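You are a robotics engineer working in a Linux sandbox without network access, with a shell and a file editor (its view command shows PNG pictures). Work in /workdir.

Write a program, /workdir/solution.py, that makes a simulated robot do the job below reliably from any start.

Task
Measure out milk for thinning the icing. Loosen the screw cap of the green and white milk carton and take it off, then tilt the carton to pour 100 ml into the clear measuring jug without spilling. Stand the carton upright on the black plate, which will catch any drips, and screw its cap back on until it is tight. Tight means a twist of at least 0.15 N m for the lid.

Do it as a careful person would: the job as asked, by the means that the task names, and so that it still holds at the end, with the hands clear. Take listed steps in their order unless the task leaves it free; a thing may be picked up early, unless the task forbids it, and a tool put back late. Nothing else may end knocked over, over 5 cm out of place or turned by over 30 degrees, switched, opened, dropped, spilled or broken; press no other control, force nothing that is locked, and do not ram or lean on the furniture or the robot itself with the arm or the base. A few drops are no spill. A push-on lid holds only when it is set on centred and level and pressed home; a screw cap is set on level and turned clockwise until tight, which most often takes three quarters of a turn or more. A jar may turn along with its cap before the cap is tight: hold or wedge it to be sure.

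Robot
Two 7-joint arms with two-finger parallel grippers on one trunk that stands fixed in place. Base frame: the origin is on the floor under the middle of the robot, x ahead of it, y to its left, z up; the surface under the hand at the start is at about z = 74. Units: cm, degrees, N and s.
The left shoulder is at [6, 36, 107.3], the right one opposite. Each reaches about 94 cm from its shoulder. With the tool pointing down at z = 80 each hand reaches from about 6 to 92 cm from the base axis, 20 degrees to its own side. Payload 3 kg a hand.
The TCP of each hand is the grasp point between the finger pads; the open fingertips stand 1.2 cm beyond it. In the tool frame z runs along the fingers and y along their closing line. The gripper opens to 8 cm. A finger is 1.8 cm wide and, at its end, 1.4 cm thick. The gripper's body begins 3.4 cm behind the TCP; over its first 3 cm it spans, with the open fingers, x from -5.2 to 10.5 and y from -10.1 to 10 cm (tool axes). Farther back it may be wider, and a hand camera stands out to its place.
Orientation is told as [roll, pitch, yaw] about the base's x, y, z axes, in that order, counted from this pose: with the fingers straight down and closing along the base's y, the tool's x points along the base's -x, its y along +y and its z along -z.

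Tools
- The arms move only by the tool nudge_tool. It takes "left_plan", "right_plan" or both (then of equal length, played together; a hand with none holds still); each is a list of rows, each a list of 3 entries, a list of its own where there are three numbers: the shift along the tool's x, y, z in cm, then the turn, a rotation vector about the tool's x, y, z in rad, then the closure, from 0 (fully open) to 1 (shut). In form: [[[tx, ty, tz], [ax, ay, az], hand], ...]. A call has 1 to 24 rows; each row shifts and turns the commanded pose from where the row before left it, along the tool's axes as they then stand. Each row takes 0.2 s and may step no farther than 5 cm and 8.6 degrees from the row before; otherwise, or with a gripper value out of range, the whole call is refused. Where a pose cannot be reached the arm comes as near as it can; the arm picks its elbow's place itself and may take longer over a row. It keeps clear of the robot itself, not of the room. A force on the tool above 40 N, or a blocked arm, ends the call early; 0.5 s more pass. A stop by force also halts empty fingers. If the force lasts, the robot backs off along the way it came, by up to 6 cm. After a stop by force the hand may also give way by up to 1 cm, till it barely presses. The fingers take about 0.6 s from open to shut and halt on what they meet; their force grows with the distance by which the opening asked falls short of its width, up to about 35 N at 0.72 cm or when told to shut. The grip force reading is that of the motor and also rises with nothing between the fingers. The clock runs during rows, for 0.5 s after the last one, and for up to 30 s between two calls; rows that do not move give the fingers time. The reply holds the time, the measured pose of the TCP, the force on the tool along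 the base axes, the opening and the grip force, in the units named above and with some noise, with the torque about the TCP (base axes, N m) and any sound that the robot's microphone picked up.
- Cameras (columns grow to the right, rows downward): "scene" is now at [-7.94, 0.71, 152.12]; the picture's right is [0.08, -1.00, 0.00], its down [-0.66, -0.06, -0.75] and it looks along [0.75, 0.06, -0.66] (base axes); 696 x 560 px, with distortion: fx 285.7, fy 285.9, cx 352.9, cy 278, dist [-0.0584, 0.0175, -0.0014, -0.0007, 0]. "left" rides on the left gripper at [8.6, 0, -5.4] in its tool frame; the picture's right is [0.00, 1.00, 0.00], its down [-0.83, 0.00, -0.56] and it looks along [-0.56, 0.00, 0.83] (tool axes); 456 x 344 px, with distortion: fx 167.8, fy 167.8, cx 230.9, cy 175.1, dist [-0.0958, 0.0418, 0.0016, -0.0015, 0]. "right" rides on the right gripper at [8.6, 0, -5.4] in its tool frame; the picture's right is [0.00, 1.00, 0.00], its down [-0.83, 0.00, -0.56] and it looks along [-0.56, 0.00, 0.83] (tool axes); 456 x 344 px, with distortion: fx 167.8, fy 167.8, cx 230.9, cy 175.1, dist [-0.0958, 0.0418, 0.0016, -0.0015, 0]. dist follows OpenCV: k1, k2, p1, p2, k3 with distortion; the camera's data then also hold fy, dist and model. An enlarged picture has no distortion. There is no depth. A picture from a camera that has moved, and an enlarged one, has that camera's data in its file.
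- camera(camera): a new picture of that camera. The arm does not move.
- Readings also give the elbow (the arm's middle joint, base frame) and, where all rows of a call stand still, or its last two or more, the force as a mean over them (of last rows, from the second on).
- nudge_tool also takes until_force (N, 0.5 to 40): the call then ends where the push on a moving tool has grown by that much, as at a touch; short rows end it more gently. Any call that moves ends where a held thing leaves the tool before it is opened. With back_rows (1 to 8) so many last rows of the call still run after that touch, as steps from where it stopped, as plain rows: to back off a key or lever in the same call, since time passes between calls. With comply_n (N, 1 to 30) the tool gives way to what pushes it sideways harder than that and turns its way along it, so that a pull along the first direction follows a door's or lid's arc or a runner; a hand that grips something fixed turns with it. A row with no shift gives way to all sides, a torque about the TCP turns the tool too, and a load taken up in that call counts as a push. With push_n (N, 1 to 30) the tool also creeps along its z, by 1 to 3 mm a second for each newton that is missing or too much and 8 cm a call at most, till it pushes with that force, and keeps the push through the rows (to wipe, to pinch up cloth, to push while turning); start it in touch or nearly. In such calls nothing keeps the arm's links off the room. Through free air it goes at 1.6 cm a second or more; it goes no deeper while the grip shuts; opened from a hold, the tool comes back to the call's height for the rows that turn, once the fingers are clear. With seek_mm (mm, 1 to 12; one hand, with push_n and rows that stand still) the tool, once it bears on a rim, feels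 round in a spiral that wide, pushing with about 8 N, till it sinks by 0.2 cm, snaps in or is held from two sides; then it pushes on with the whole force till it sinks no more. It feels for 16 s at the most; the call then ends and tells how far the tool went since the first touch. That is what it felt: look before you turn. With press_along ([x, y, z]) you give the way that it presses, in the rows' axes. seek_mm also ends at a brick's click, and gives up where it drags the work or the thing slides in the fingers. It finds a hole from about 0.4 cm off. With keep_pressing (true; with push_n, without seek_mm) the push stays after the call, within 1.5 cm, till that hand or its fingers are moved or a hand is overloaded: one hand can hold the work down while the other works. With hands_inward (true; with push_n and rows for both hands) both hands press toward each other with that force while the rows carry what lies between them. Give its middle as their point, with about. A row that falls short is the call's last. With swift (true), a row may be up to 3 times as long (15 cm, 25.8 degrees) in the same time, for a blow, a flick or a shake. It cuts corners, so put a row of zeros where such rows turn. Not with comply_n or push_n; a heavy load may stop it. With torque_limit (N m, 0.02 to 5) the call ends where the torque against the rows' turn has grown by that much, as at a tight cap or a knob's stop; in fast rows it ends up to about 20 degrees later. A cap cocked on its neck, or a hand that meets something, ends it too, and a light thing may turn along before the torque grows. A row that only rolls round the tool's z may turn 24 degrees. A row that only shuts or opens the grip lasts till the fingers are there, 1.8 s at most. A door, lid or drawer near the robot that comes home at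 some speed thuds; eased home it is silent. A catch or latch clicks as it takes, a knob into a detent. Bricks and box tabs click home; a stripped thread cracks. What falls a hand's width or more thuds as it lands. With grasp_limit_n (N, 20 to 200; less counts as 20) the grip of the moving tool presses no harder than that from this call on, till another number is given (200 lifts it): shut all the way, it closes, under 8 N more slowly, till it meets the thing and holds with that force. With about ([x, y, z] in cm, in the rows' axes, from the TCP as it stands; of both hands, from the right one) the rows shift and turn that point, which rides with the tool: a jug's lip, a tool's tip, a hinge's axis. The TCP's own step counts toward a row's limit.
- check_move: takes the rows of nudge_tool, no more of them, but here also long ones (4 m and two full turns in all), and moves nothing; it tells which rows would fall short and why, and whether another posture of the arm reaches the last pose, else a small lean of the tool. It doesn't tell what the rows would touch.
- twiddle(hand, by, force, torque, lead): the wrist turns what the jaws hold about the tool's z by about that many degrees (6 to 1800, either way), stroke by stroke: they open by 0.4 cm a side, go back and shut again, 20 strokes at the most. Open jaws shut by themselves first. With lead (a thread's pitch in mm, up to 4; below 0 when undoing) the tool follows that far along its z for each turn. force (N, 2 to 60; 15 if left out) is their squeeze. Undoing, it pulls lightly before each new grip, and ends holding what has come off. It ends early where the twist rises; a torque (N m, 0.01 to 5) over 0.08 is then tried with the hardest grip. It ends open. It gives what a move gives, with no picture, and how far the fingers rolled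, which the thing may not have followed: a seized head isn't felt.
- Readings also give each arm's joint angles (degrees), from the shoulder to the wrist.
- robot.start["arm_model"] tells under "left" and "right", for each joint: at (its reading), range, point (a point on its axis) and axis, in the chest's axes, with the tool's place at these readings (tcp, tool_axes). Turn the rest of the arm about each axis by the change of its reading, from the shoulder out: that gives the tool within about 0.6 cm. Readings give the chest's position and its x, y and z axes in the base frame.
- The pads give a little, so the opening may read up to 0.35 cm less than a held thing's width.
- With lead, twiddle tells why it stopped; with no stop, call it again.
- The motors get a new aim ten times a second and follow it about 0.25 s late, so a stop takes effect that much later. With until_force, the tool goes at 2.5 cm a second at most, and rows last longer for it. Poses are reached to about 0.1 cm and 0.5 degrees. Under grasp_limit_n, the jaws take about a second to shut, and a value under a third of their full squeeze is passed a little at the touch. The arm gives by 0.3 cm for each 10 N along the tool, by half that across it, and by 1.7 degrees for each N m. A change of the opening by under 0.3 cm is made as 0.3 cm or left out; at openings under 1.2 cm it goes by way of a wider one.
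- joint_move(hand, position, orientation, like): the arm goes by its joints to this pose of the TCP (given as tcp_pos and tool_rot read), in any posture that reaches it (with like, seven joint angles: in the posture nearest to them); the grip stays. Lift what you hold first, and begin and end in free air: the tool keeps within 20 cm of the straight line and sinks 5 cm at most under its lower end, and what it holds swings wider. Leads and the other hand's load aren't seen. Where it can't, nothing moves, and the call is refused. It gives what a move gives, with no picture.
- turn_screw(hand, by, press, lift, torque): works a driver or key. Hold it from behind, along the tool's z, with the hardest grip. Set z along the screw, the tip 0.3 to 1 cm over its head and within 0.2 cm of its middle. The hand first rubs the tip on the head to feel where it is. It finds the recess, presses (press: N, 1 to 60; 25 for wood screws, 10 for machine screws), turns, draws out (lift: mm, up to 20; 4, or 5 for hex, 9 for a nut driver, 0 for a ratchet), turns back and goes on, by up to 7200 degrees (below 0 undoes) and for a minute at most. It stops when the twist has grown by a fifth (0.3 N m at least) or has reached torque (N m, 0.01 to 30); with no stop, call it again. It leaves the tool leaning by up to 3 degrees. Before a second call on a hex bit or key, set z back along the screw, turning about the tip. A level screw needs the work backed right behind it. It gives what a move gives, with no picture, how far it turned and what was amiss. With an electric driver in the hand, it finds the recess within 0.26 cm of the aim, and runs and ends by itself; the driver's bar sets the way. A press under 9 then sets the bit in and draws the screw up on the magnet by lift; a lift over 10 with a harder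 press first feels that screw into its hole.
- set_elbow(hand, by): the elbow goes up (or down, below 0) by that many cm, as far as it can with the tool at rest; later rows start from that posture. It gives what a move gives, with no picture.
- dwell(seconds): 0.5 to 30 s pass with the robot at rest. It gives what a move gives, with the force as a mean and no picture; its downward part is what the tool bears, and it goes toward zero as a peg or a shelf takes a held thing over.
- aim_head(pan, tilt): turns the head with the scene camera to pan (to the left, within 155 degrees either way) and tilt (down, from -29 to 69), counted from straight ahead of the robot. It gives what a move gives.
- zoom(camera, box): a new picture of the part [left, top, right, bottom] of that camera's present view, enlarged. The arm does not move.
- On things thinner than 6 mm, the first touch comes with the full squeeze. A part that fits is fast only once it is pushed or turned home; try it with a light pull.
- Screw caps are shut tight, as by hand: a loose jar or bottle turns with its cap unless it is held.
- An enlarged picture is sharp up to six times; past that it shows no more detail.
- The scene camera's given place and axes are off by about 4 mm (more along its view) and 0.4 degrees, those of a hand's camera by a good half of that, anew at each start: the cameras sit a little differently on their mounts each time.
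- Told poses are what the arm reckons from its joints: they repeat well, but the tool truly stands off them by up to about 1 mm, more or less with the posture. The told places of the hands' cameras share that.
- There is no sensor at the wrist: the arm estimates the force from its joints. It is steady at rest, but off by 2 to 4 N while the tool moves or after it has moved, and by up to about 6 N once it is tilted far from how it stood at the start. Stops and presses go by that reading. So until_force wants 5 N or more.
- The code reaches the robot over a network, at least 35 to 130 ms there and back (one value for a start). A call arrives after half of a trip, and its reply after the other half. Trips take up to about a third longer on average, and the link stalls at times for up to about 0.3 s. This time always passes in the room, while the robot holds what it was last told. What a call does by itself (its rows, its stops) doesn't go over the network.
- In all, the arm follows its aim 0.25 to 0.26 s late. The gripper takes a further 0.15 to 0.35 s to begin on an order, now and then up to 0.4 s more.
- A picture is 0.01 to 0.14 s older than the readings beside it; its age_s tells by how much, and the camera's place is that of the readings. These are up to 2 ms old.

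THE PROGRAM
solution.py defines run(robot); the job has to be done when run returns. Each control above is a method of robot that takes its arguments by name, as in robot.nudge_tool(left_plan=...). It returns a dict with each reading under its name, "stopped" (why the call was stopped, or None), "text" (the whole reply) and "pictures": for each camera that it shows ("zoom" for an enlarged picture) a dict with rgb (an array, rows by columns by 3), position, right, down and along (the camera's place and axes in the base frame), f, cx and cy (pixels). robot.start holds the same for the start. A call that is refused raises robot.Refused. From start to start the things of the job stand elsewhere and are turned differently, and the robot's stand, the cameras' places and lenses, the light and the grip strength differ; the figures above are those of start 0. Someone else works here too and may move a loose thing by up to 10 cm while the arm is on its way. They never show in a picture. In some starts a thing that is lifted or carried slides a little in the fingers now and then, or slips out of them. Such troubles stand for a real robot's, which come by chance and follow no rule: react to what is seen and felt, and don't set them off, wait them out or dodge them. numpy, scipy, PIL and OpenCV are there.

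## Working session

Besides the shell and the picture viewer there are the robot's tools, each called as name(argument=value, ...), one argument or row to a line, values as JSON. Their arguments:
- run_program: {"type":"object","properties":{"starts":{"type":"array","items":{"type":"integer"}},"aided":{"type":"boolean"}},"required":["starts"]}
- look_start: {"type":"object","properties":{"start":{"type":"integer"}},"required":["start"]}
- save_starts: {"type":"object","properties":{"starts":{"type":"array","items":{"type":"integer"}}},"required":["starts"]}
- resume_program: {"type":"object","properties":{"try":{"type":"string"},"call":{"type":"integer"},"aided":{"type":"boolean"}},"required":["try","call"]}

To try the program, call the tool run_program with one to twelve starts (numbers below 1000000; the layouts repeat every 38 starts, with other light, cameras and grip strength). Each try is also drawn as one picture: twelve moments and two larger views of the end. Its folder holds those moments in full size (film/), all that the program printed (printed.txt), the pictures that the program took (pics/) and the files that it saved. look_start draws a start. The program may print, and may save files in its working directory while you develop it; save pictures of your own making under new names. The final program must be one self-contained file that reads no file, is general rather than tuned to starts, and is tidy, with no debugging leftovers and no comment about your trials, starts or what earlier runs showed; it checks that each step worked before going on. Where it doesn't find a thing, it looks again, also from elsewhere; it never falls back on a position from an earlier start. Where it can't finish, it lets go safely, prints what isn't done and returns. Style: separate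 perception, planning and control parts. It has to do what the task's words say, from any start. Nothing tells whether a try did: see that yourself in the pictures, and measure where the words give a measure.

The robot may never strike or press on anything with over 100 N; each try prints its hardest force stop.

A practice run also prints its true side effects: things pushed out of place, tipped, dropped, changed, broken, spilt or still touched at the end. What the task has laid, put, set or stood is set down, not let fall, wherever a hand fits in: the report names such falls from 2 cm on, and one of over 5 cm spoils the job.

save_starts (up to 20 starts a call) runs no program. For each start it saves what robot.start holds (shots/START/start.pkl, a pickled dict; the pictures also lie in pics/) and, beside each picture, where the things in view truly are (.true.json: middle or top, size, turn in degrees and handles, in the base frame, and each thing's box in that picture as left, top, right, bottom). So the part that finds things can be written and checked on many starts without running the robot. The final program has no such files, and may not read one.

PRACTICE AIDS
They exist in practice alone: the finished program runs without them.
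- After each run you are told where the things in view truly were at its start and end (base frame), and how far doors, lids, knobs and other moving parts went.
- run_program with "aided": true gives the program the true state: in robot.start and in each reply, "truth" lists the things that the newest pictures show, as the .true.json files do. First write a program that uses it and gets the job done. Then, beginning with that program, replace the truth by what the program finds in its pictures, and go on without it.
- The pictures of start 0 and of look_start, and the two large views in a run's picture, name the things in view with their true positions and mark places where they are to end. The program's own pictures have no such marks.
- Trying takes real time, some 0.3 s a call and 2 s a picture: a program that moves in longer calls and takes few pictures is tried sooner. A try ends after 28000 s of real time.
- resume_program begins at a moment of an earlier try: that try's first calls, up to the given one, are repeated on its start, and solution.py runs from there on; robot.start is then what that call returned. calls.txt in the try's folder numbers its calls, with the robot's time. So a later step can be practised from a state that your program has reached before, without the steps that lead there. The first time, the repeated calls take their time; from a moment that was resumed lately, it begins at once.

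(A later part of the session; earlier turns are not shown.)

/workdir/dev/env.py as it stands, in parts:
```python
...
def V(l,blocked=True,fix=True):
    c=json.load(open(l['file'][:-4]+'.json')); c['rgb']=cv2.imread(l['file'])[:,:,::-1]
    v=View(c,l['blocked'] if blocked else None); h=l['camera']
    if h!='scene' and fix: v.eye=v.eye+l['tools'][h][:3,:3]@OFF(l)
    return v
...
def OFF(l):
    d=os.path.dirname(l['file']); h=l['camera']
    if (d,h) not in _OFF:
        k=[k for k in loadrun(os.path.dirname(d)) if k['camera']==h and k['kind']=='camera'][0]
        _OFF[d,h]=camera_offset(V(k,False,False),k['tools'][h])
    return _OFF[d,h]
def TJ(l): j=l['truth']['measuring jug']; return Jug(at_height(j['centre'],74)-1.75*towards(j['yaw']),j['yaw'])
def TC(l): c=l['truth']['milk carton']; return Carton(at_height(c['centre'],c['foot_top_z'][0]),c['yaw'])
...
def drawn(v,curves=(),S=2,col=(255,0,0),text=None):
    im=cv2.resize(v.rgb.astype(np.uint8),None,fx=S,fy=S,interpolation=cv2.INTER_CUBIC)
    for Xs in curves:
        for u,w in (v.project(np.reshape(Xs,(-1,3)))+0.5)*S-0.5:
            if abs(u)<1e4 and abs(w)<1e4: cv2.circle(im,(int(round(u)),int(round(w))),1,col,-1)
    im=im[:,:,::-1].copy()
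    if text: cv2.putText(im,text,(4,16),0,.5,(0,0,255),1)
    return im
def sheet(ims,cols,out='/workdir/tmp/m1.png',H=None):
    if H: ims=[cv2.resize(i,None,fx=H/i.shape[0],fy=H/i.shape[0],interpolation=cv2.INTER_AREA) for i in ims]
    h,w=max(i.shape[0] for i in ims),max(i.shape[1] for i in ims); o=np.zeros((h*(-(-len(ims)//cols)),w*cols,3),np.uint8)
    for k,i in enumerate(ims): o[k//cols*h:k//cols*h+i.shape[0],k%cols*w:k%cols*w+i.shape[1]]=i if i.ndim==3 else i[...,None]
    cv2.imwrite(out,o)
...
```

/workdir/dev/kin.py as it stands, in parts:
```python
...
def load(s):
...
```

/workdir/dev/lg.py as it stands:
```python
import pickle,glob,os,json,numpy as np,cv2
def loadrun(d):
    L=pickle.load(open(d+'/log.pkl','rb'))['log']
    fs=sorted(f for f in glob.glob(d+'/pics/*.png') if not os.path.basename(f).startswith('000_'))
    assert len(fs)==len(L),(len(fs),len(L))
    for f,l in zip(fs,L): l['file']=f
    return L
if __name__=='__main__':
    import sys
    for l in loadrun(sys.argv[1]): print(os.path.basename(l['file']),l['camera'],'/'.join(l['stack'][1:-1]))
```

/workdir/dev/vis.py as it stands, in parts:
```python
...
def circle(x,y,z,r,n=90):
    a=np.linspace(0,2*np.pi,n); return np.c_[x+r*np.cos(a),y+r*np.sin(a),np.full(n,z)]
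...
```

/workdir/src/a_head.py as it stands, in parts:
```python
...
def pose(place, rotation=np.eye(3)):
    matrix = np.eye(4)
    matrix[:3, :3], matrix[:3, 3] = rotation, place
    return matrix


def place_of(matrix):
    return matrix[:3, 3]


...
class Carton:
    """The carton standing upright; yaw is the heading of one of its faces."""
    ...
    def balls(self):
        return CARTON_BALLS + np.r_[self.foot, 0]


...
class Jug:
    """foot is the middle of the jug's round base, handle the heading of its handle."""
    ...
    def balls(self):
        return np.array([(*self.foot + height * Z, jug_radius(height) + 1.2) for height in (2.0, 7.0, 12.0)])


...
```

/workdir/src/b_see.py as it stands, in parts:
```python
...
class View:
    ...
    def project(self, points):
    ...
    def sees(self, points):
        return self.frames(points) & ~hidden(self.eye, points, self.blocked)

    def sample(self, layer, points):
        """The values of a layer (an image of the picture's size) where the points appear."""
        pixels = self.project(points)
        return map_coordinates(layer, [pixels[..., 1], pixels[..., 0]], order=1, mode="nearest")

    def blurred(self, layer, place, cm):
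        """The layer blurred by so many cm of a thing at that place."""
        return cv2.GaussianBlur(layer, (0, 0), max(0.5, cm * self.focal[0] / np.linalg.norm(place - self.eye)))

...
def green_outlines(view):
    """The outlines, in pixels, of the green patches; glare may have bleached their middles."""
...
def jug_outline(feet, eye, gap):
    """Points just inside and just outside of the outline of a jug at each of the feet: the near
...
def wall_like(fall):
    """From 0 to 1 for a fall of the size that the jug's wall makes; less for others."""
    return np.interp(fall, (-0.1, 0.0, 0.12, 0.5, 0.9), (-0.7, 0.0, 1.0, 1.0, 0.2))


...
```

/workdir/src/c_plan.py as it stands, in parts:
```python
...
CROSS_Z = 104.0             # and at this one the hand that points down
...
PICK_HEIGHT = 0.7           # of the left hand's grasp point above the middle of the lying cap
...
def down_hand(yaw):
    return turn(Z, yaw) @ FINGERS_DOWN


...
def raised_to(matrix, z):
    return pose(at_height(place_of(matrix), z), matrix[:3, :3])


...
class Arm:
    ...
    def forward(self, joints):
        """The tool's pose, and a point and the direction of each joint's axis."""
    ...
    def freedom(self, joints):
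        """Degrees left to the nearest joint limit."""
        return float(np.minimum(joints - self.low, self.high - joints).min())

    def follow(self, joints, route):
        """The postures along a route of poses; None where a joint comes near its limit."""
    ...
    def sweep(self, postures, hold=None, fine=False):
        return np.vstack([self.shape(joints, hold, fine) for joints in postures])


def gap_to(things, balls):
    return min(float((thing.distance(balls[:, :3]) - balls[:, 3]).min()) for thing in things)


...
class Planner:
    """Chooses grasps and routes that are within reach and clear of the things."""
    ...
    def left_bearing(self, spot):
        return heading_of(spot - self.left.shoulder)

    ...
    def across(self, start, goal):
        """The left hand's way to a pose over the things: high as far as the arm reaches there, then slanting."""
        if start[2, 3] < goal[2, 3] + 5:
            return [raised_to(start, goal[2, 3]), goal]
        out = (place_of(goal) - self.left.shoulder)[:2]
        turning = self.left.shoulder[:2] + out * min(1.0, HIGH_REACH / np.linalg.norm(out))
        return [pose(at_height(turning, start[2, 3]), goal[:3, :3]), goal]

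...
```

```bash
cd /workdir; sed 's/  */ /g' runs/027_start166/printed.txt | grep -v "^ nudge\|read \|check_hold\|joint_move" | cut -c1-200 | grep -A40 "unscrew" | head -48; echo; sed 's/  */ /g' runs/027_start173/printed.txt | grep -v "^ nudge\|read \|check_hold\|joint_move" | cut -c1-200 | grep -A40 "unscrew"; echo; sed 's/  */ /g' runs/027_start174/printed.txt | cut -c1-150
```

```text
 81.5 unscrew None None [1.13 0.4 ] TRUE lid [54.4, -2.0] y-115 t1 z[102.5, 103.6]
 103.1 look_at_cap True (array([62.18, 7.93, 74.55]), array([0., 0., 1.])) [0.02] TRUE lid [62.1, 8.0] y160 t0 z[74.0, 75.1]
 106.1 put_cap_down None (array([62.18, 7.93, 74.55]), array([0., 0., 1.])) [0.02] TRUE lid [62.1, 8.0] y160 t0 z[74.0, 75.1]
 . find_jug None [0.13 0.09]
 . find_jug Jug(foot=array([ 60.81, -34.91, 74. ]), handle=0.0) [0.96 0.29]
 114.3 look_at_jug Jug(foot=array([ 60.81, -34.91, 74. ]), handle=-148.0) same True [0.96 0.29] TRUE meas [59.5, -35.8] y-144 t0 z[74.0, 88.5]
 114.3 pour_with_gauge side 1 heading -12 detour 0.0
 . find_jug None [0. 0.]
 134.8 __init__ gauge contrast 0.57 shift [-0.03 -0.01 0.22]
 241.1 meter_out 96.8 ml at 85.0
 253.2 look_at_plate Plate(foot=array([63.15, 24.27, 74. ])) same True TRUE side [63.2, 24.4] y85 t0 z[74.0, 76.0]
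 261.4 set_down Carton(foot=array([ 59. , -10.5, 74. ]), yaw=np.float64(-14.293297301796805)) TRUE milk [59.2, -10.4] y-14 t0 z[74.0, 97.3]
 268.5 shift_carton 
 268.5 let_go 
 280.9 look_at_cap True (array([62.2 , 8.02, 74.55]), array([0., 0., 1.])) [0.02] TRUE lid [62.1, 8.0] y160 t0 z[74.0, 75.1]
 . cap_in_hand (array([-0.06, 0.14, 0.99]), np.float64(8.271012386963887)) [0.04]
 287.5 held_cap None (array([62.2 , 8.02, 74.55]), array([0., 0., 1.])) [0.04] TRUE lid [62.2, 7.9] y160 t0 z[74.0, 75.1]
 295.2 look_at_cap True (array([62.3 , 7.95, 74.55]), array([0., 0., 1.])) [0.02] TRUE lid [62.2, 7.9] y160 t0 z[74.0, 75.1]
 . cap_in_hand (array([0.18, 0.1 , 0.79]), np.float64(11.574381893583748)) [0.04]
 301.6 held_cap None (array([62.3 , 7.95, 74.55]), array([0., 0., 1.])) [0.04] TRUE lid [62.2, 7.9] y160 t0 z[74.1, 75.2]
 309.3 look_at_cap True (array([62.35, 7.91, 74.55]), array([0., 0., 1.])) [0.02] TRUE lid [62.2, 7.9] y160 t0 z[74.0, 75.1]
 . cap_in_hand (array([0.21, 0.1 , 0.73]), np.float64(10.717680781176913)) [0.03]
 315.9 held_cap None (array([62.35, 7.91, 74.55]), array([0., 0., 1.])) [0.03] TRUE lid [62.3, 7.9] y160 t0 z[74.0, 75.1]
 323.8 look_at_cap True (array([62.41, 7.88, 74.55]), array([0., 0., 1.])) [0.02] TRUE lid [62.3, 7.9] y160 t0 z[74.0, 75.1]
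 . cap_in_hand (array([0.19, 0.1 , 0.76]), np.float64(11.098723852676235)) [0.03]
 330.4 held_cap None (array([62.41, 7.88, 74.55]), array([0., 0., 1.])) [0.04] TRUE lid [62.3, 7.9] y161 t0 z[74.0, 75.1]
 338.3 look_at_cap True (array([62.45, 7.86, 74.55]), array([0., 0., 1.])) [0.02] TRUE lid [62.3, 7.9] y161 t0 z[74.0, 75.1]
 . cap_in_hand (array([0.15, 0.09, 0.8 ]), np.float64(10.09186232309137)) [0.04]
 345.1 held_cap None (array([62.45, 7.86, 74.55]), array([0., 0., 1.])) [0.04] TRUE lid [62.4, 7.8] y161 t0 z[74.0, 75.1]
 352.6 look_at_cap True (array([62.97, 7.64, 74.55]), array([0., 0., 1.])) [0.02] TRUE lid [62.9, 7.6] y160 t0 z[74.0, 75.1]
 . cap_in_hand (array([0.15, 0.12, 0.77]), np.float64(9.430097437652998)) [0.04]
 359.1 held_cap None (array([62.97, 7.64, 74.55]), array([0., 0., 1.])) [0.04] TRUE lid [63.0, 7.6] y161 t0 z[74.0, 75.1]
 366.9 look_at_cap True (array([63.08, 7.6 , 74.55]), array([0., 0., 1.])) [0.02] TRUE lid [63.0, 7.6] y161 t0 z[74.0, 75.1]
 . cap_in_hand (array([0.13, 0.08, 0.8 ]), np.float64(10.156711047423387)) [0.04]
 373.4 held_cap None (array([63.08, 7.6 , 74.55]), array([0., 0., 1.])) [0.04] TRUE lid [63.1, 7.5] y161 t0 z[74.0, 75.1]
 381.4 look_at_cap True (array([63.2 , 7.55, 74.55]), array([0., 0., 1.])) [0.02] TRUE lid [63.1, 7.5] y161 t0 z[74.0, 75.1]
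 . cap_in_hand (array([0.09, 0.09, 0.86]), np.float64(8.86817084284723)) [0.04]
 387.7 held_cap None (array([63.2 , 7.55, 74.55]), array([0., 0., 1.])) [0.04] TRUE lid [63.2, 7.5] y161 t0 z[74.0, 75.1]
!! pick_cap Trouble('the cap could not be picked up')
Not done: stand the carton on the plate, screw the cap on tight (the cap could not be picked up)
 .

 81.3 unscrew None None [1.03 0.56] TRUE lid [50.6, -2.9] y109 t0 z[102.3, 103.4]
 100.5 look_at_cap True (array([77.12, 28.84, 74.55]), array([0., 0., 1.])) [0.02] TRUE lid [77.0, 29.0] y49 t0 z[74.0, 75.1]
 103.6 put_cap_down None (array([77.12, 28.84, 74.55]), array([0., 0., 1.])) [0.02] TRUE lid [77.0, 29.0] y49 t0 z[74.0, 75.1]
 . find_jug None [0.58 0.58]
 . find_jug Jug(foot=array([ 67.97, -27.74, 74. ]), handle=0.0) [0.85 0.43]
 111.6 look_at_jug Jug(foot=array([ 67.97, -27.74, 74. ]), handle=-180.0) same True [0.85 0.43] TRUE meas [66.1, -27.8] y-179 t0 z[74.0, 88.5]
 111.6 pour_with_gauge side 1 heading -14 detour 0.0
 . find_jug None [0.4 0.31]
 133.3 __init__ gauge contrast 0.64 shift [-0.04 -0.01 0.31]
 248.1 meter_out 98.3 ml at 84.6
 260.4 look_at_plate Plate(foot=array([54.15, 19.16, 74. ])) same True TRUE side [54.0, 18.9] y10 t0 z[74.0, 76.0]
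 260.4 in_the_way False
 271.7 look_at_plate Plate(foot=array([54.15, 19.16, 74. ])) same True TRUE side [54.0, 18.9] y10 t0 z[74.0, 76.0]
 277.0 set_down Carton(foot=array([54.15, 19.16, 74.6 ]), yaw=np.float64(4.882021693686653)) TRUE milk [54.2, 19.2] y-85 t0 z[74.6, 97.9]
 . fit_face [54.05 19.15 74.6 ] [0.98 0.31]
 286.3 close_in Carton(foot=array([54.25, 19.16, 74.6 ]), yaw=np.float64(4.882021693686653)) h8.5 -> True 6.86 TRUE milk [54.2, 19.2] y-85 t0 z[74.6, 97.9]
 292.3 set_down Carton(foot=array([54.23, 19.14, 74.6 ]), yaw=4.899995136251516) TRUE milk [54.3, 19.2] y-85 t0 z[74.6, 97.9]
 299.4 let_go 
!! pick_cap Trouble('the cap lies out of reach')
Not done: screw the cap on tight (the cap lies out of reach)
 .
END ['screw the cap on tight'] 98 ml at 84.6 304.1

 nudge_tool 4.0 left [47.91, 18.06, 121.59] q [ 18 -28 1 130 12 63 -38] F [2.3, 1.8, -1.1] M [-0.13, 0.29, -0.1] o 8.01 
 nudge_tool 6.0 right [50.22, -29.53, 119.97] q [ 8 -26 -1 129 3 69 -22] F [1.0, 1.2, 0.4] M [0.06, 0.26, 0.12] o 8.01 
 . find_jug None [0.48 0.45]
 nudge_tool 8.9 left [56.85, 23.21, 125.56] q [ 16 -15 -5 112 12 70 -45] F [0.8, 0.3, -0.9] M [0.02, 0.09, -0.16] o 8.01 
 nudge_tool 10.5 right [59.18, -24.48, 124.15] q [ 10 -9 2 106 3 74 -18] F [0.2, 1.4, -0.1] M [-0.07, 0.07, 0.09] o 8.01 
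 . find_jug None [0.57 0.52]
 nudge_tool 14.0 left [43.92, 10.06, 127.59] q [ 22 -28 8 122 12 70 -26] F [2.5, 1.2, 0.6] M [-0.1, 0.34, -0.22] o 8.01 
 nudge_tool 16.0 right [46.27, -37.6, 126.09] q [ 5 -33 -7 125 1 80 -30] F [-0.4, 1.3, -0.4] M [-0.1, -0.1, -0.03] o 8.01 
 . find_jug None [0.54 0.5 ]
!! survey Trouble('the carton, the jug and the plate were not all found')
Not done: take the cap off, pour 100 ml, stand the carton on the plate, screw the cap on tight (the carton, the jug and the plate were not all found)
 .
END ['take the cap off', 'pour 100 ml', 'stand the carton on the plate', 'screw the cap on tight'] 0 ml at 45.0 16.0
```

```bash
cd /workdir/dev; python3 - <<'E'
from env import *
L=loadrun('/workdir/runs/027_start174')
ims=[]
for l in L:
    if l['kind']=='camera' and l['camera']=='scene': continue
    v=V(l); ims.append(drawn(v,[],1))
sheet(ims[:6],3,H=370)
l=L[1]; j=TJ(L[-1]) if 'measuring jug' in L[-1]['truth'] else None; print(j)
for l in L:
    if l['kind']=='camera' and l['camera']=='scene': continue
    v=V(l); v.blocked=np.vstack([v.blocked,TC(L[-1]).balls()])
    inner,outer=jug_outline(j.foot,v.eye,0.7); clear=v.blurred(v.clear,j.foot,0.3)
    seen=v.sees((inner+outer)/2)&(v.sample(v.black,outer)<0.5); f=v.sample(clear,outer)-v.sample(clear,inner)
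    print(l['camera'],seen.mean(),(wall_like(f)*seen).mean().round(2),np.round(f*100).astype(int))
E
```

```text
Jug(foot=array([ 59.22, -33.33,  74.  ]), handle=169.0)
scene 0.825 0.23 [  5   2   2   2   2   2   4  -6  -9  -5  -6  -6 -17  -5  -5  -2   4   5  10  16  26  22   6   4   3   6  13   7  -6  19  -1  -4 -12 -27  72  20  17  15   7  -2]
left 1.0 0.07 [ 0  1  2 -1 -5 -7 -9  1  1  0  1  2  2  1  2  2  4  3  3  4  4  6  5  0  1  1  1  0  0 -1  0  0 -1  0 -1  0  0  1  2  0]
right 1.0 0.9 [17 16 15 17 22 23 21 17 15 15 20 26 29 27 19 10 -9  6 16 14 16 20 21 18 23 26 21 14 12 11  7  6 12  9  9 10 13 22 25 26]
scene 0.825 0.22 [  5   3   2   2   2   2   4  -5 -10  -5  -7  -7 -16  -6  -4  -1   5   5  10  15  25  20   6   4   3   7  12   4  -5  17  -2  -4 -13 -25  73  19  16  15   7  -3]
left 1.0 0.14 [  1   6   3  -2  -3 -10 -14   2   2   1   2   2   3   3   1   2   4   7   9  10  10   9  10   8   2   0  -1  -1  -2  -2  -1   0  -1  -2  -1  -1  -1  -1   1   2]
right 1.0 0.3 [-13 -14 -13  -9  -4  -1   2  -9  -8  -5  -2   2   8  14  -3  -1   3   6   3   1  -1  -6  -6  -9  12  18  25  27  26  20  17  13   9  10  15  21  25  27  25  23]
scene 0.825 0.22 [  5   2   2   2   2   2   4  -6 -10  -7  -7  -8 -18  -5  -5  -2   5   6  10  16  27  23   7   4   2   5  12   7  -7  17  -1  -3 -12 -25  75  20  17  15   8  -2]
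left 1.0 0.11 [  0   2   6   5   1  -4  -5   3   2   2   3   4   6   1   2   4   7   9  10  10  10  10   7   2  -1   0  -1  -2  -2  -2  -1  -1  -1  -1  -2  -2 -14 -72 -88 -52]
right 1.0 0.91 [16 20 24 28 29 26 24 11 -1  8 27 29 24 24 12 14 15 14 14 19 18 17 16 15 24 24 17 13 10  4  9  9  8 11  9 10 12 19 24 24]
```

View /workdir/tmp/m1.png

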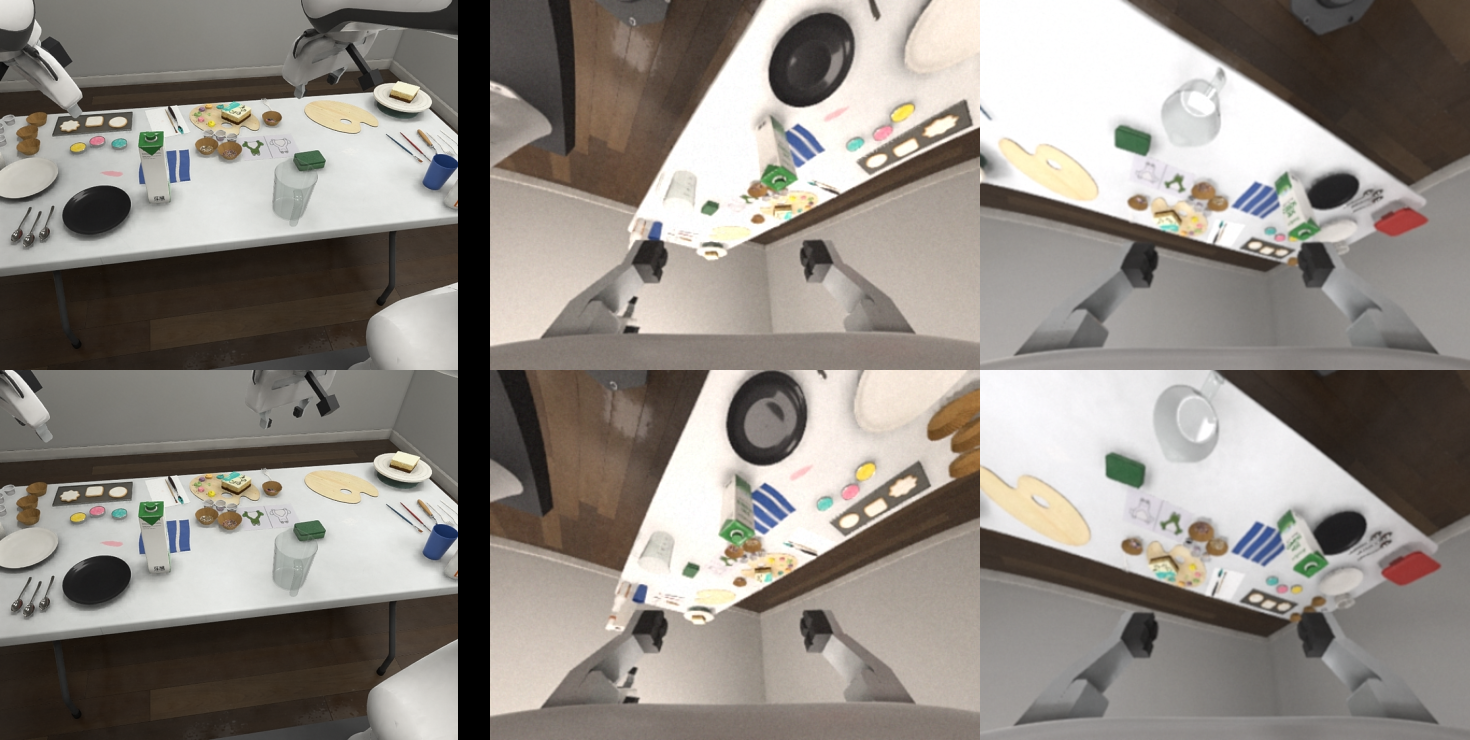

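```bash
cd /workdir/dev; python3 - <<'E'
from env import *
L=loadrun('/workdir/runs/027_start174'); j=TJ(L[-1]); print(L[0]['offsets'])
ims=[]
for l in L:
    if l['kind']=='camera' and l['camera']=='scene': continue
    v=V(l); inner,outer=jug_outline(j.foot,v.eye,0.0); S=5
    p=v.project(inner).mean(0)*S; im=drawn(v,[inner],S); im=cv2.getRectSubPix(im,(460,460),tuple(p)); ims.append(im)
    print(l['camera'],OFF(l) if l['camera']!='scene' else '')
sheet(ims[:6],3,H=400)
E
```

```text
{'left': array([0.02, 0.25, 0.04]), 'right': array([-0.26,  0.07,  0.31])}
scene 
left [0.01 0.27 0.04]
right [-0.27  0.04  0.39]
scene 
left [0.01 0.27 0.04]
right [-0.27  0.04  0.39]
scene 
left [0.01 0.27 0.04]
right [-0.27  0.04  0.39]
```

View /workdir/tmp/m1.png

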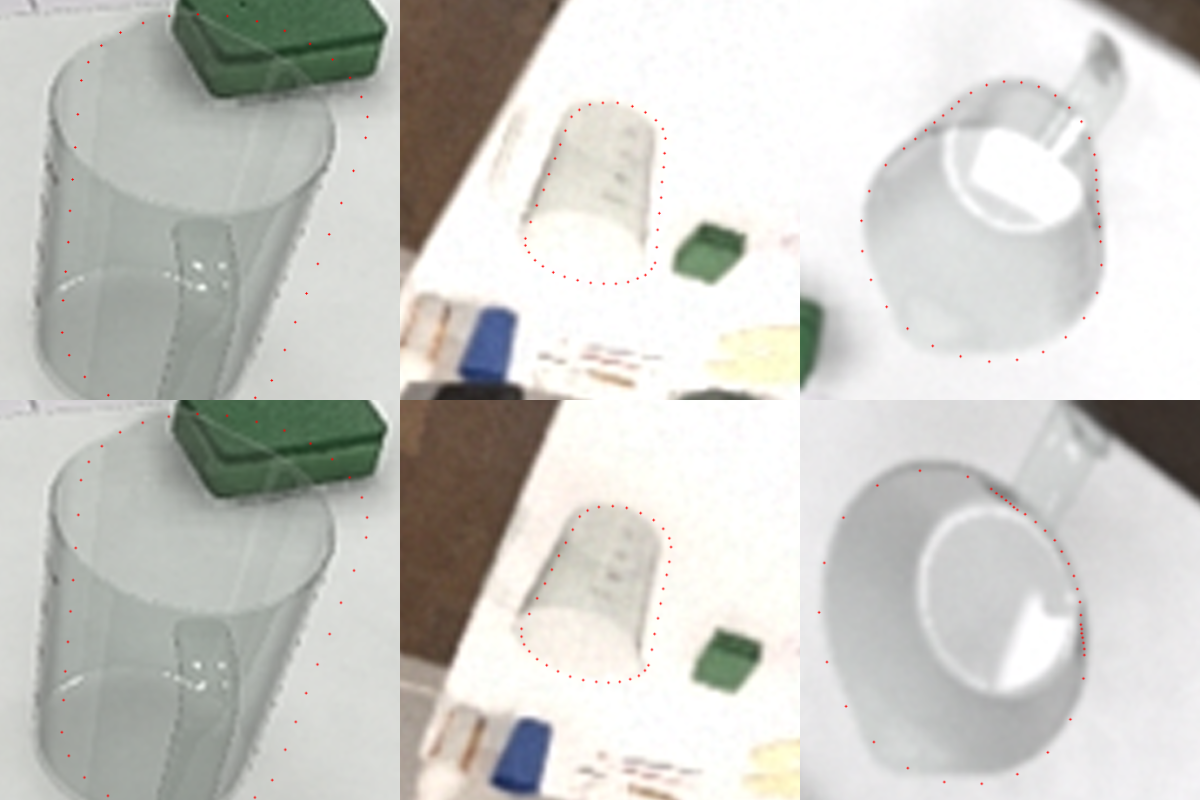

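```bash
cd /workdir/dev; python3 - <<'E'
from env import *
d='/workdir/runs/027_start173'; P=pickle.load(open(d+'/log.pkl','rb'))
pl=Planner({'arm_model':P['arm_model'],'chest position':P['chest']}); l=P['log'][-1]
jug=Jug(*l['jug']); cap=place_of(l['cap']); print(cap,l['joints'])
for foot in ([54.15,19.16,74.6],[54.25,19.16,74.6]):
  things=[Carton(np.array(foot),4.9),jug]; lj=pl.parked_joints; start=pl.left.forward(lj)[0]
  for yaw in pl.left_bearing(cap)+np.arange(-120,121,30):
    goal=pose(cap+PICK_HEIGHT*Z,down_hand(yaw)); route=[*pl.across(start,raised_to(goal,CROSS_Z)),goal]
    ps=pl.left.follow(lj,route)
    print(round(yaw),None if ps is None else (round(gap_to(things,pl.left.sweep(ps[:0:-2],fine=True)),2),round(pl.left.freedom(ps[-1])),ps[-1].round()))
E
grep -h "cap_in_hand" ../runs/02[2367]_*/printed.txt | sed 's/.*array(\[\(.*\)\]), np.float64(\(.*\))) \[\(.*\)\]/\1 \2 \3/; s/,//g' | awk '{print $1,$2,$3,$4,$5}' > ../tmp/cih.txt; python3 -c "
import numpy as np
A=np.array([[float(x) for x in l.split()] for l in open('../tmp/cih.txt') if 'None' not in l]); print(len(A)); print(np.percentile(A,[0,2,10,50,90,95,100],axis=0).round(2))"
python3 - <<'E'
from env import *
L=[l for l in loadrun('/workdir/runs/027_start166') if 'held_cap' in l['stack']]+[l for l in loadrun('/workdir/runs/027_start165') if 'held_cap' in l['stack']]
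ims=[]
for l in (L[0],L[2],L[-1]):
    v=V(l); ims.append(drawn(v,[],1)); 
    for o in green_outlines(v):
        for p in o[::3]: cv2.circle(ims[-1],tuple(p.astype(int).tolist()),1,(0,0,255),-1)
sheet(ims,3)
E
```

```text
[77.12 28.84 74.55] {'left': array([-23.1, -46.7,  -3.1, 140.4,  -1.9,  86.1, -25.1]), 'right': array([  88.6,   60.5,  -34.3,   94.7, -100.4,   53.5,  -19.8])}
-126 (1.0, 44, array([   6.,   55.,   -0.,   82.,    1.,   43., -120.]))
-96 (0.85, 44, array([  4.,  55.,   3.,  82.,  -3.,  43., -88.]))
-66 (0.74, 44, array([  1.,  55.,   6.,  82.,  -7.,  43., -56.]))
-36 (0.68, 43, array([ -2.,  56.,   9.,  82., -11.,  43., -24.]))
-6 (0.68, 43, array([ -5.,  56.,  13.,  82., -15.,  44.,   8.]))
24 (0.73, 42, array([ -7.,  57.,  16.,  82., -19.,  44.,  40.]))
54 (0.84, 42, array([-10.,  57.,  20.,  82., -24.,  45.,  72.]))
84 (1.0, 15, array([-12.,  58.,  23.,  81., -28.,  46., 104.]))
114 None
-126 (0.91, 44, array([   6.,   55.,   -0.,   82.,    1.,   43., -120.]))
-96 (0.76, 44, array([  4.,  55.,   3.,  82.,  -3.,  43., -88.]))
-66 (0.65, 44, array([  1.,  55.,   6.,  82.,  -7.,  43., -56.]))
-36 (0.59, 43, array([ -2.,  56.,   9.,  82., -11.,  43., -24.]))
-6 (0.59, 43, array([ -5.,  56.,  13.,  82., -15.,  44.,   8.]))
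24 (0.65, 42, array([ -7.,  57.,  16.,  82., -19.,  44.,  40.]))
54 (0.76, 42, array([-10.,  57.,  20.,  82., -24.,  45.,  72.]))
84 (0.93, 15, array([-12.,  58.,  23.,  81., -28.,  46., 104.]))
114 None
99
[[-0.23 -0.15  0.51  0.13  0.02]
 [-0.21 -0.05  0.56  0.31  0.02]
 [-0.09 -0.02  0.66  1.02  0.02]
 [ 0.03  0.02  0.79  2.39  0.03]
 [ 0.21  0.1   0.92  7.62  0.04]
 [ 0.27  0.11  0.95 10.2   0.04]
 [ 0.36  0.14  0.99 11.72  0.04]]
```

View /workdir/tmp/m1.png

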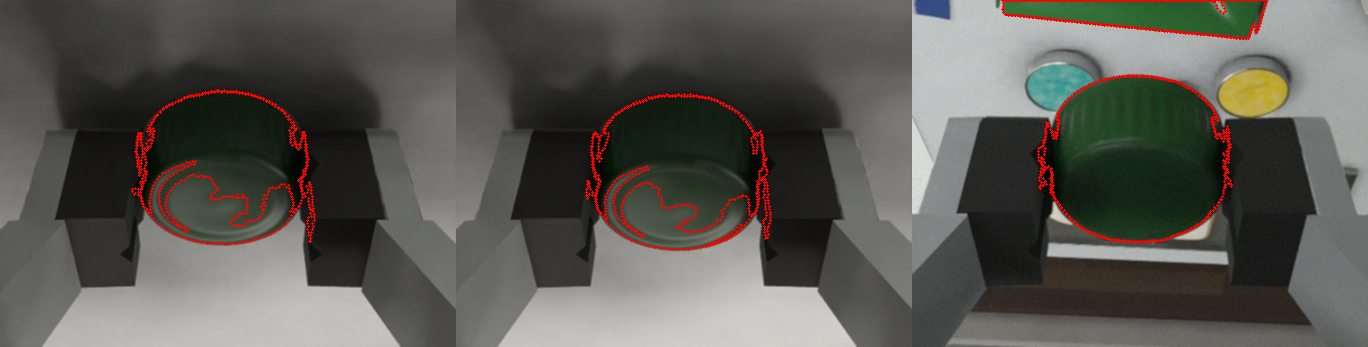

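```bash
cd /workdir; wc -l src/*; cat src/a_head.py; cat dev/build.sh; cat dev/env.py
```

```text
   195 src/a_head.py
   542 src/b_see.py
   527 src/c_plan.py
   797 src/d_act.py
  2061 total
"""Measure 100 ml of milk from a screw-cap carton into a clear jug, then stand the
carton on the black plate and screw its cap back on.

The right hand holds and tilts the carton. The left hand works the cap, which waits on
the table during the pour, and its camera reads the level in the jug.
Units are cm, degrees, N and ml; a pose is a 4 x 4 matrix in the base frame.
"""
import copy
import itertools
from dataclasses import dataclass
from functools import cached_property

import cv2
import numpy as np
from scipy.ndimage import gaussian_filter1d, map_coordinates, maximum_filter1d
from scipy.optimize import least_squares, minimize
from scipy.spatial.transform import Rotation

# ------------------------------------------------------------------ the things
TARGET_ML = 100.0
TABLE = 74.0
WORK_AREA = ((40.0, 92.0), (-62.0, 36.0))      # x and y range that is searched
WORK_CORNERS = np.array(list(itertools.product(*WORK_AREA, (TABLE, TABLE + 24))))

CARTON_HALF, CARTON_TOP = 3.45, 22.1           # heights count from the carton's foot
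FACE_HALF = 3.22                               # of a face, up to its rounded edges
FLANGE_HEIGHT, FLANGE_RADIUS = 22.2, 1.6       # the white ring round the neck
LIP_HEIGHT, LIP_RADIUS = 23.3, 1.1
CAP_TOP, CAP_RADIUS, CAP_HEIGHT = 23.6, 1.35, 1.1
NECK_SHUT, NECK_BARE = 0.32, 1.18              # the white that shows over the flange, with and without the cap
CAP_PROFILE = ((1.33, -0.55), (1.33, 0.4), (1.2, 0.55))        # radius and height from its middle
CARTON_BALLS = np.array([(0, 0, z, 4.9) for z in (3, 7, 11, 15, 19.5)])

JUG_HEIGHT, JUG_FOOT_RADIUS, JUG_FLARE = 14.5, 5.07, 0.063
JUG_FLOOR, JUG_FLOOR_RADIUS = 0.27, 4.79
HANDLE_REACH, HANDLE_HALF_WIDTH, SPOUT_REACH = 10.4, 1.1, 6.9
HANDLE_LINE = np.array([(6.6, 13.7), (7.6, 13.7), (8.6, 13.6), (9.5, 13.0), (9.9, 12.0)]      # reach and height
                       + [(9.5 + 0.035 * height, height) for height in range(11, 3, -1)])

PLATE_RADIUS, PLATE_RIM, PLATE_FLOOR = 9.9, 2.0, 0.6


class Trouble(Exception):
    """A step has not worked and can't be mended."""


# -------------------------------------------------------------------- geometry
X, Y, Z = np.eye(3)
FINGERS_DOWN = np.diag([-1.0, 1.0, -1.0])


def unit(v):
    return v / np.linalg.norm(v, axis=-1, keepdims=True)


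def wrap(angle, period=360.0):
    return (angle + period / 2) % period - period / 2


def heading_of(v):
    return float(np.degrees(np.arctan2(v[1], v[0])))


def towards(heading):
    """Level unit vectors at the given headings."""
    a = np.radians(heading)
    return np.stack([np.cos(a), np.sin(a), np.zeros_like(a)], -1)


def at_height(xy, z):
    return np.array([xy[0], xy[1], z], float)


def turn(axis, angle):
    """Rotation matrix about a unit axis."""
    x, y, z = axis
    c, s = np.cos(np.radians(angle)), np.sin(np.radians(angle))
    k = 1 - c
    return np.array([[c + x * x * k, x * y * k - z * s, x * z * k + y * s],
                     [y * x * k + z * s, c + y * y * k, y * z * k - x * s],
                     [z * x * k - y * s, z * y * k + x * s, c + z * z * k]])


def rotation_vector(rotation):
    return Rotation.from_matrix(rotation).as_rotvec()


def roll_pitch_yaw(rotation):
    """Angles about the fixed x, y and z axes; with a pitch of 90 degrees any yaw will do."""
    yaw = heading_of(rotation[:, 0])
    rest = turn(Z, -yaw) @ rotation
    return [heading_of((rest[1, 1], -rest[1, 2])), heading_of((rest[0, 0], -rest[2, 0])), yaw]


def pose(place, rotation=np.eye(3)):
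    matrix = np.eye(4)
    matrix[:3, :3], matrix[:3, 3] = rotation, place
    return matrix


def place_of(matrix):
    return matrix[:3, 3]


def shifted(matrix, shift):
    return pose(place_of(matrix) + shift, matrix[:3, :3])


def carry(matrix, points):
    """Points given in a pose's own axes, in the frame of that pose."""
    return np.asarray(points) @ matrix[:3, :3].T + place_of(matrix)


def blend(start, end, part):
    """The pose that part of the way from start to end."""
    spin = Rotation.from_rotvec(part * rotation_vector(start[:3, :3].T @ end[:3, :3])).as_matrix()
    return pose(place_of(start) + part * (place_of(end) - place_of(start)), start[:3, :3] @ spin)


def separation(start, end):
    """The distance and the angle between two poses."""
    spin = rotation_vector(start[:3, :3].T @ end[:3, :3])
    return float(np.linalg.norm(place_of(end) - place_of(start))), float(np.degrees(np.linalg.norm(spin)))


def between(start, end, step, swing):
    """Poses from start (left out) to end, at most step cm and swing degrees apart."""
    distance, angle = separation(start, end)
    count = max(1, int(np.ceil(max(distance / step, angle / swing))))
    return [blend(start, end, (i + 1) / count) for i in range(count)]


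def ring(centre, radius, headings):
    return centre + np.asarray(radius)[..., None] * towards(np.asarray(headings, float))


def box_surface(low, high, spacing):
    """Points that cover the faces of a box."""
    axes = [np.linspace(a, b, int(np.ceil((b - a) / spacing)) + 1) for a, b in zip(low, high)]
    points = np.stack(np.meshgrid(*axes), -1).reshape(-1, 3)
    return points[(np.isclose(points, low) | np.isclose(points, high)).any(1)]


def box_distance(points, low, high):
    out = np.maximum(np.asarray(low) - points, points - np.asarray(high))
    return np.linalg.norm(np.maximum(out, 0), axis=-1) + np.minimum(out.max(-1), 0)


def jug_radius(height):
    return JUG_FOOT_RADIUS + JUG_FLARE * height


@dataclass
class Carton:
    """The carton standing upright; yaw is the heading of one of its faces."""
    foot: np.ndarray
    yaw: float

    def distance(self, points):
        local = (points - self.foot) @ turn(Z, self.yaw)
        return box_distance(local, (-CARTON_HALF, -CARTON_HALF, 0), (CARTON_HALF, CARTON_HALF, CAP_TOP))

    def balls(self):
        return CARTON_BALLS + np.r_[self.foot, 0]


@dataclass
class Jug:
    """foot is the middle of the jug's round base, handle the heading of its handle."""
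    foot: np.ndarray
    handle: float

    def distance(self, points):
        local = (points - self.foot) @ turn(Z, self.handle)
        side = np.hypot(local[..., 0], local[..., 1]) - jug_radius(np.clip(local[..., 2], 0, JUG_HEIGHT))
        over = local[..., 2] - JUG_HEIGHT
        body = np.hypot(np.maximum(side, 0), np.maximum(over, 0)) + np.minimum(np.maximum(side, over), 0)
        handle = box_distance(local, (0, -HANDLE_HALF_WIDTH, 3), (HANDLE_REACH, HANDLE_HALF_WIDTH, JUG_HEIGHT - 0.3))
        spout = box_distance(local, (-SPOUT_REACH, -0.8, JUG_HEIGHT - 1.5), (0, 0.8, JUG_HEIGHT))
        return np.minimum(body, np.minimum(handle, spout))

    def balls(self):
        return np.array([(*self.foot + height * Z, jug_radius(height) + 1.2) for height in (2.0, 7.0, 12.0)])


@dataclass
class Plate:
    foot: np.ndarray

    def distance(self, points):
        local = points - self.foot
        side, over = np.hypot(local[..., 0], local[..., 1]) - PLATE_RADIUS, local[..., 2] - PLATE_RIM
        return np.hypot(np.maximum(side, 0), np.maximum(over, 0)) + np.minimum(np.maximum(side, over), 0)


#!/bin/bash
# build.sh [extra dev files...]; with no argument the clean program
cd /workdir
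if [ $# = 0 ]; then cat src/a_head.py src/b_see.py src/c_plan.py src/d_act.py | grep -v '# DBG$' > solution.py
else cat src/a_head.py src/b_see.py src/c_plan.py src/d_act.py > solution.py; fi
for f in "$@"; do cat dev/$f.py >> solution.py; done
python3 -m py_compile solution.py && wc -l solution.py
import sys; sys.path.insert(0,'/workdir/dev')
for _f in ('a_head','b_see','c_plan'): exec(compile(open('/workdir/src/%s.py'%_f).read(),_f,'exec'))
from lg import loadrun
import json,glob,os,time,pickle
np.set_printoptions(precision=2,suppress=True,linewidth=220)
def V(l,blocked=True,fix=True):
    c=json.load(open(l['file'][:-4]+'.json')); c['rgb']=cv2.imread(l['file'])[:,:,::-1]
    v=View(c,l['blocked'] if blocked else None); h=l['camera']
    if h!='scene' and fix: v.eye=v.eye+l['tools'][h][:3,:3]@OFF(l)
    return v
_OFF={}
def OFF(l):
    d=os.path.dirname(l['file']); h=l['camera']
    if (d,h) not in _OFF:
        k=[k for k in loadrun(os.path.dirname(d)) if k['camera']==h and k['kind']=='camera'][0]
        _OFF[d,h]=camera_offset(V(k,False,False),k['tools'][h])
    return _OFF[d,h]
def TJ(l): j=l['truth']['measuring jug']; return Jug(at_height(j['centre'],74)-1.75*towards(j['yaw']),j['yaw'])
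def TC(l): c=l['truth']['milk carton']; return Carton(at_height(c['centre'],c['foot_top_z'][0]),c['yaw'])
def TP(l): return Plate(at_height(l['truth']['side plate']['centre'],74))
def drawn(v,curves=(),S=2,col=(255,0,0),text=None):
    im=cv2.resize(v.rgb.astype(np.uint8),None,fx=S,fy=S,interpolation=cv2.INTER_CUBIC)
    for Xs in curves:
        for u,w in (v.project(np.reshape(Xs,(-1,3)))+0.5)*S-0.5:
            if abs(u)<1e4 and abs(w)<1e4: cv2.circle(im,(int(round(u)),int(round(w))),1,col,-1)
    im=im[:,:,::-1].copy()
    if text: cv2.putText(im,text,(4,16),0,.5,(0,0,255),1)
    return im
def sheet(ims,cols,out='/workdir/tmp/m1.png',H=None):
    if H: ims=[cv2.resize(i,None,fx=H/i.shape[0],fy=H/i.shape[0],interpolation=cv2.INTER_AREA) for i in ims]
    h,w=max(i.shape[0] for i in ims),max(i.shape[1] for i in ims); o=np.zeros((h*(-(-len(ims)//cols)),w*cols,3),np.uint8)
    for k,i in enumerate(ims): o[k//cols*h:k//cols*h+i.shape[0],k%cols*w:k%cols*w+i.shape[1]]=i if i.ndim==3 else i[...,None]
    cv2.imwrite(out,o)
def RUNS(pat='01[2-9]'): return sorted(d for d in glob.glob('/workdir/runs/%s_start*'%pat) if os.path.exists(d+'/log.pkl'))
```

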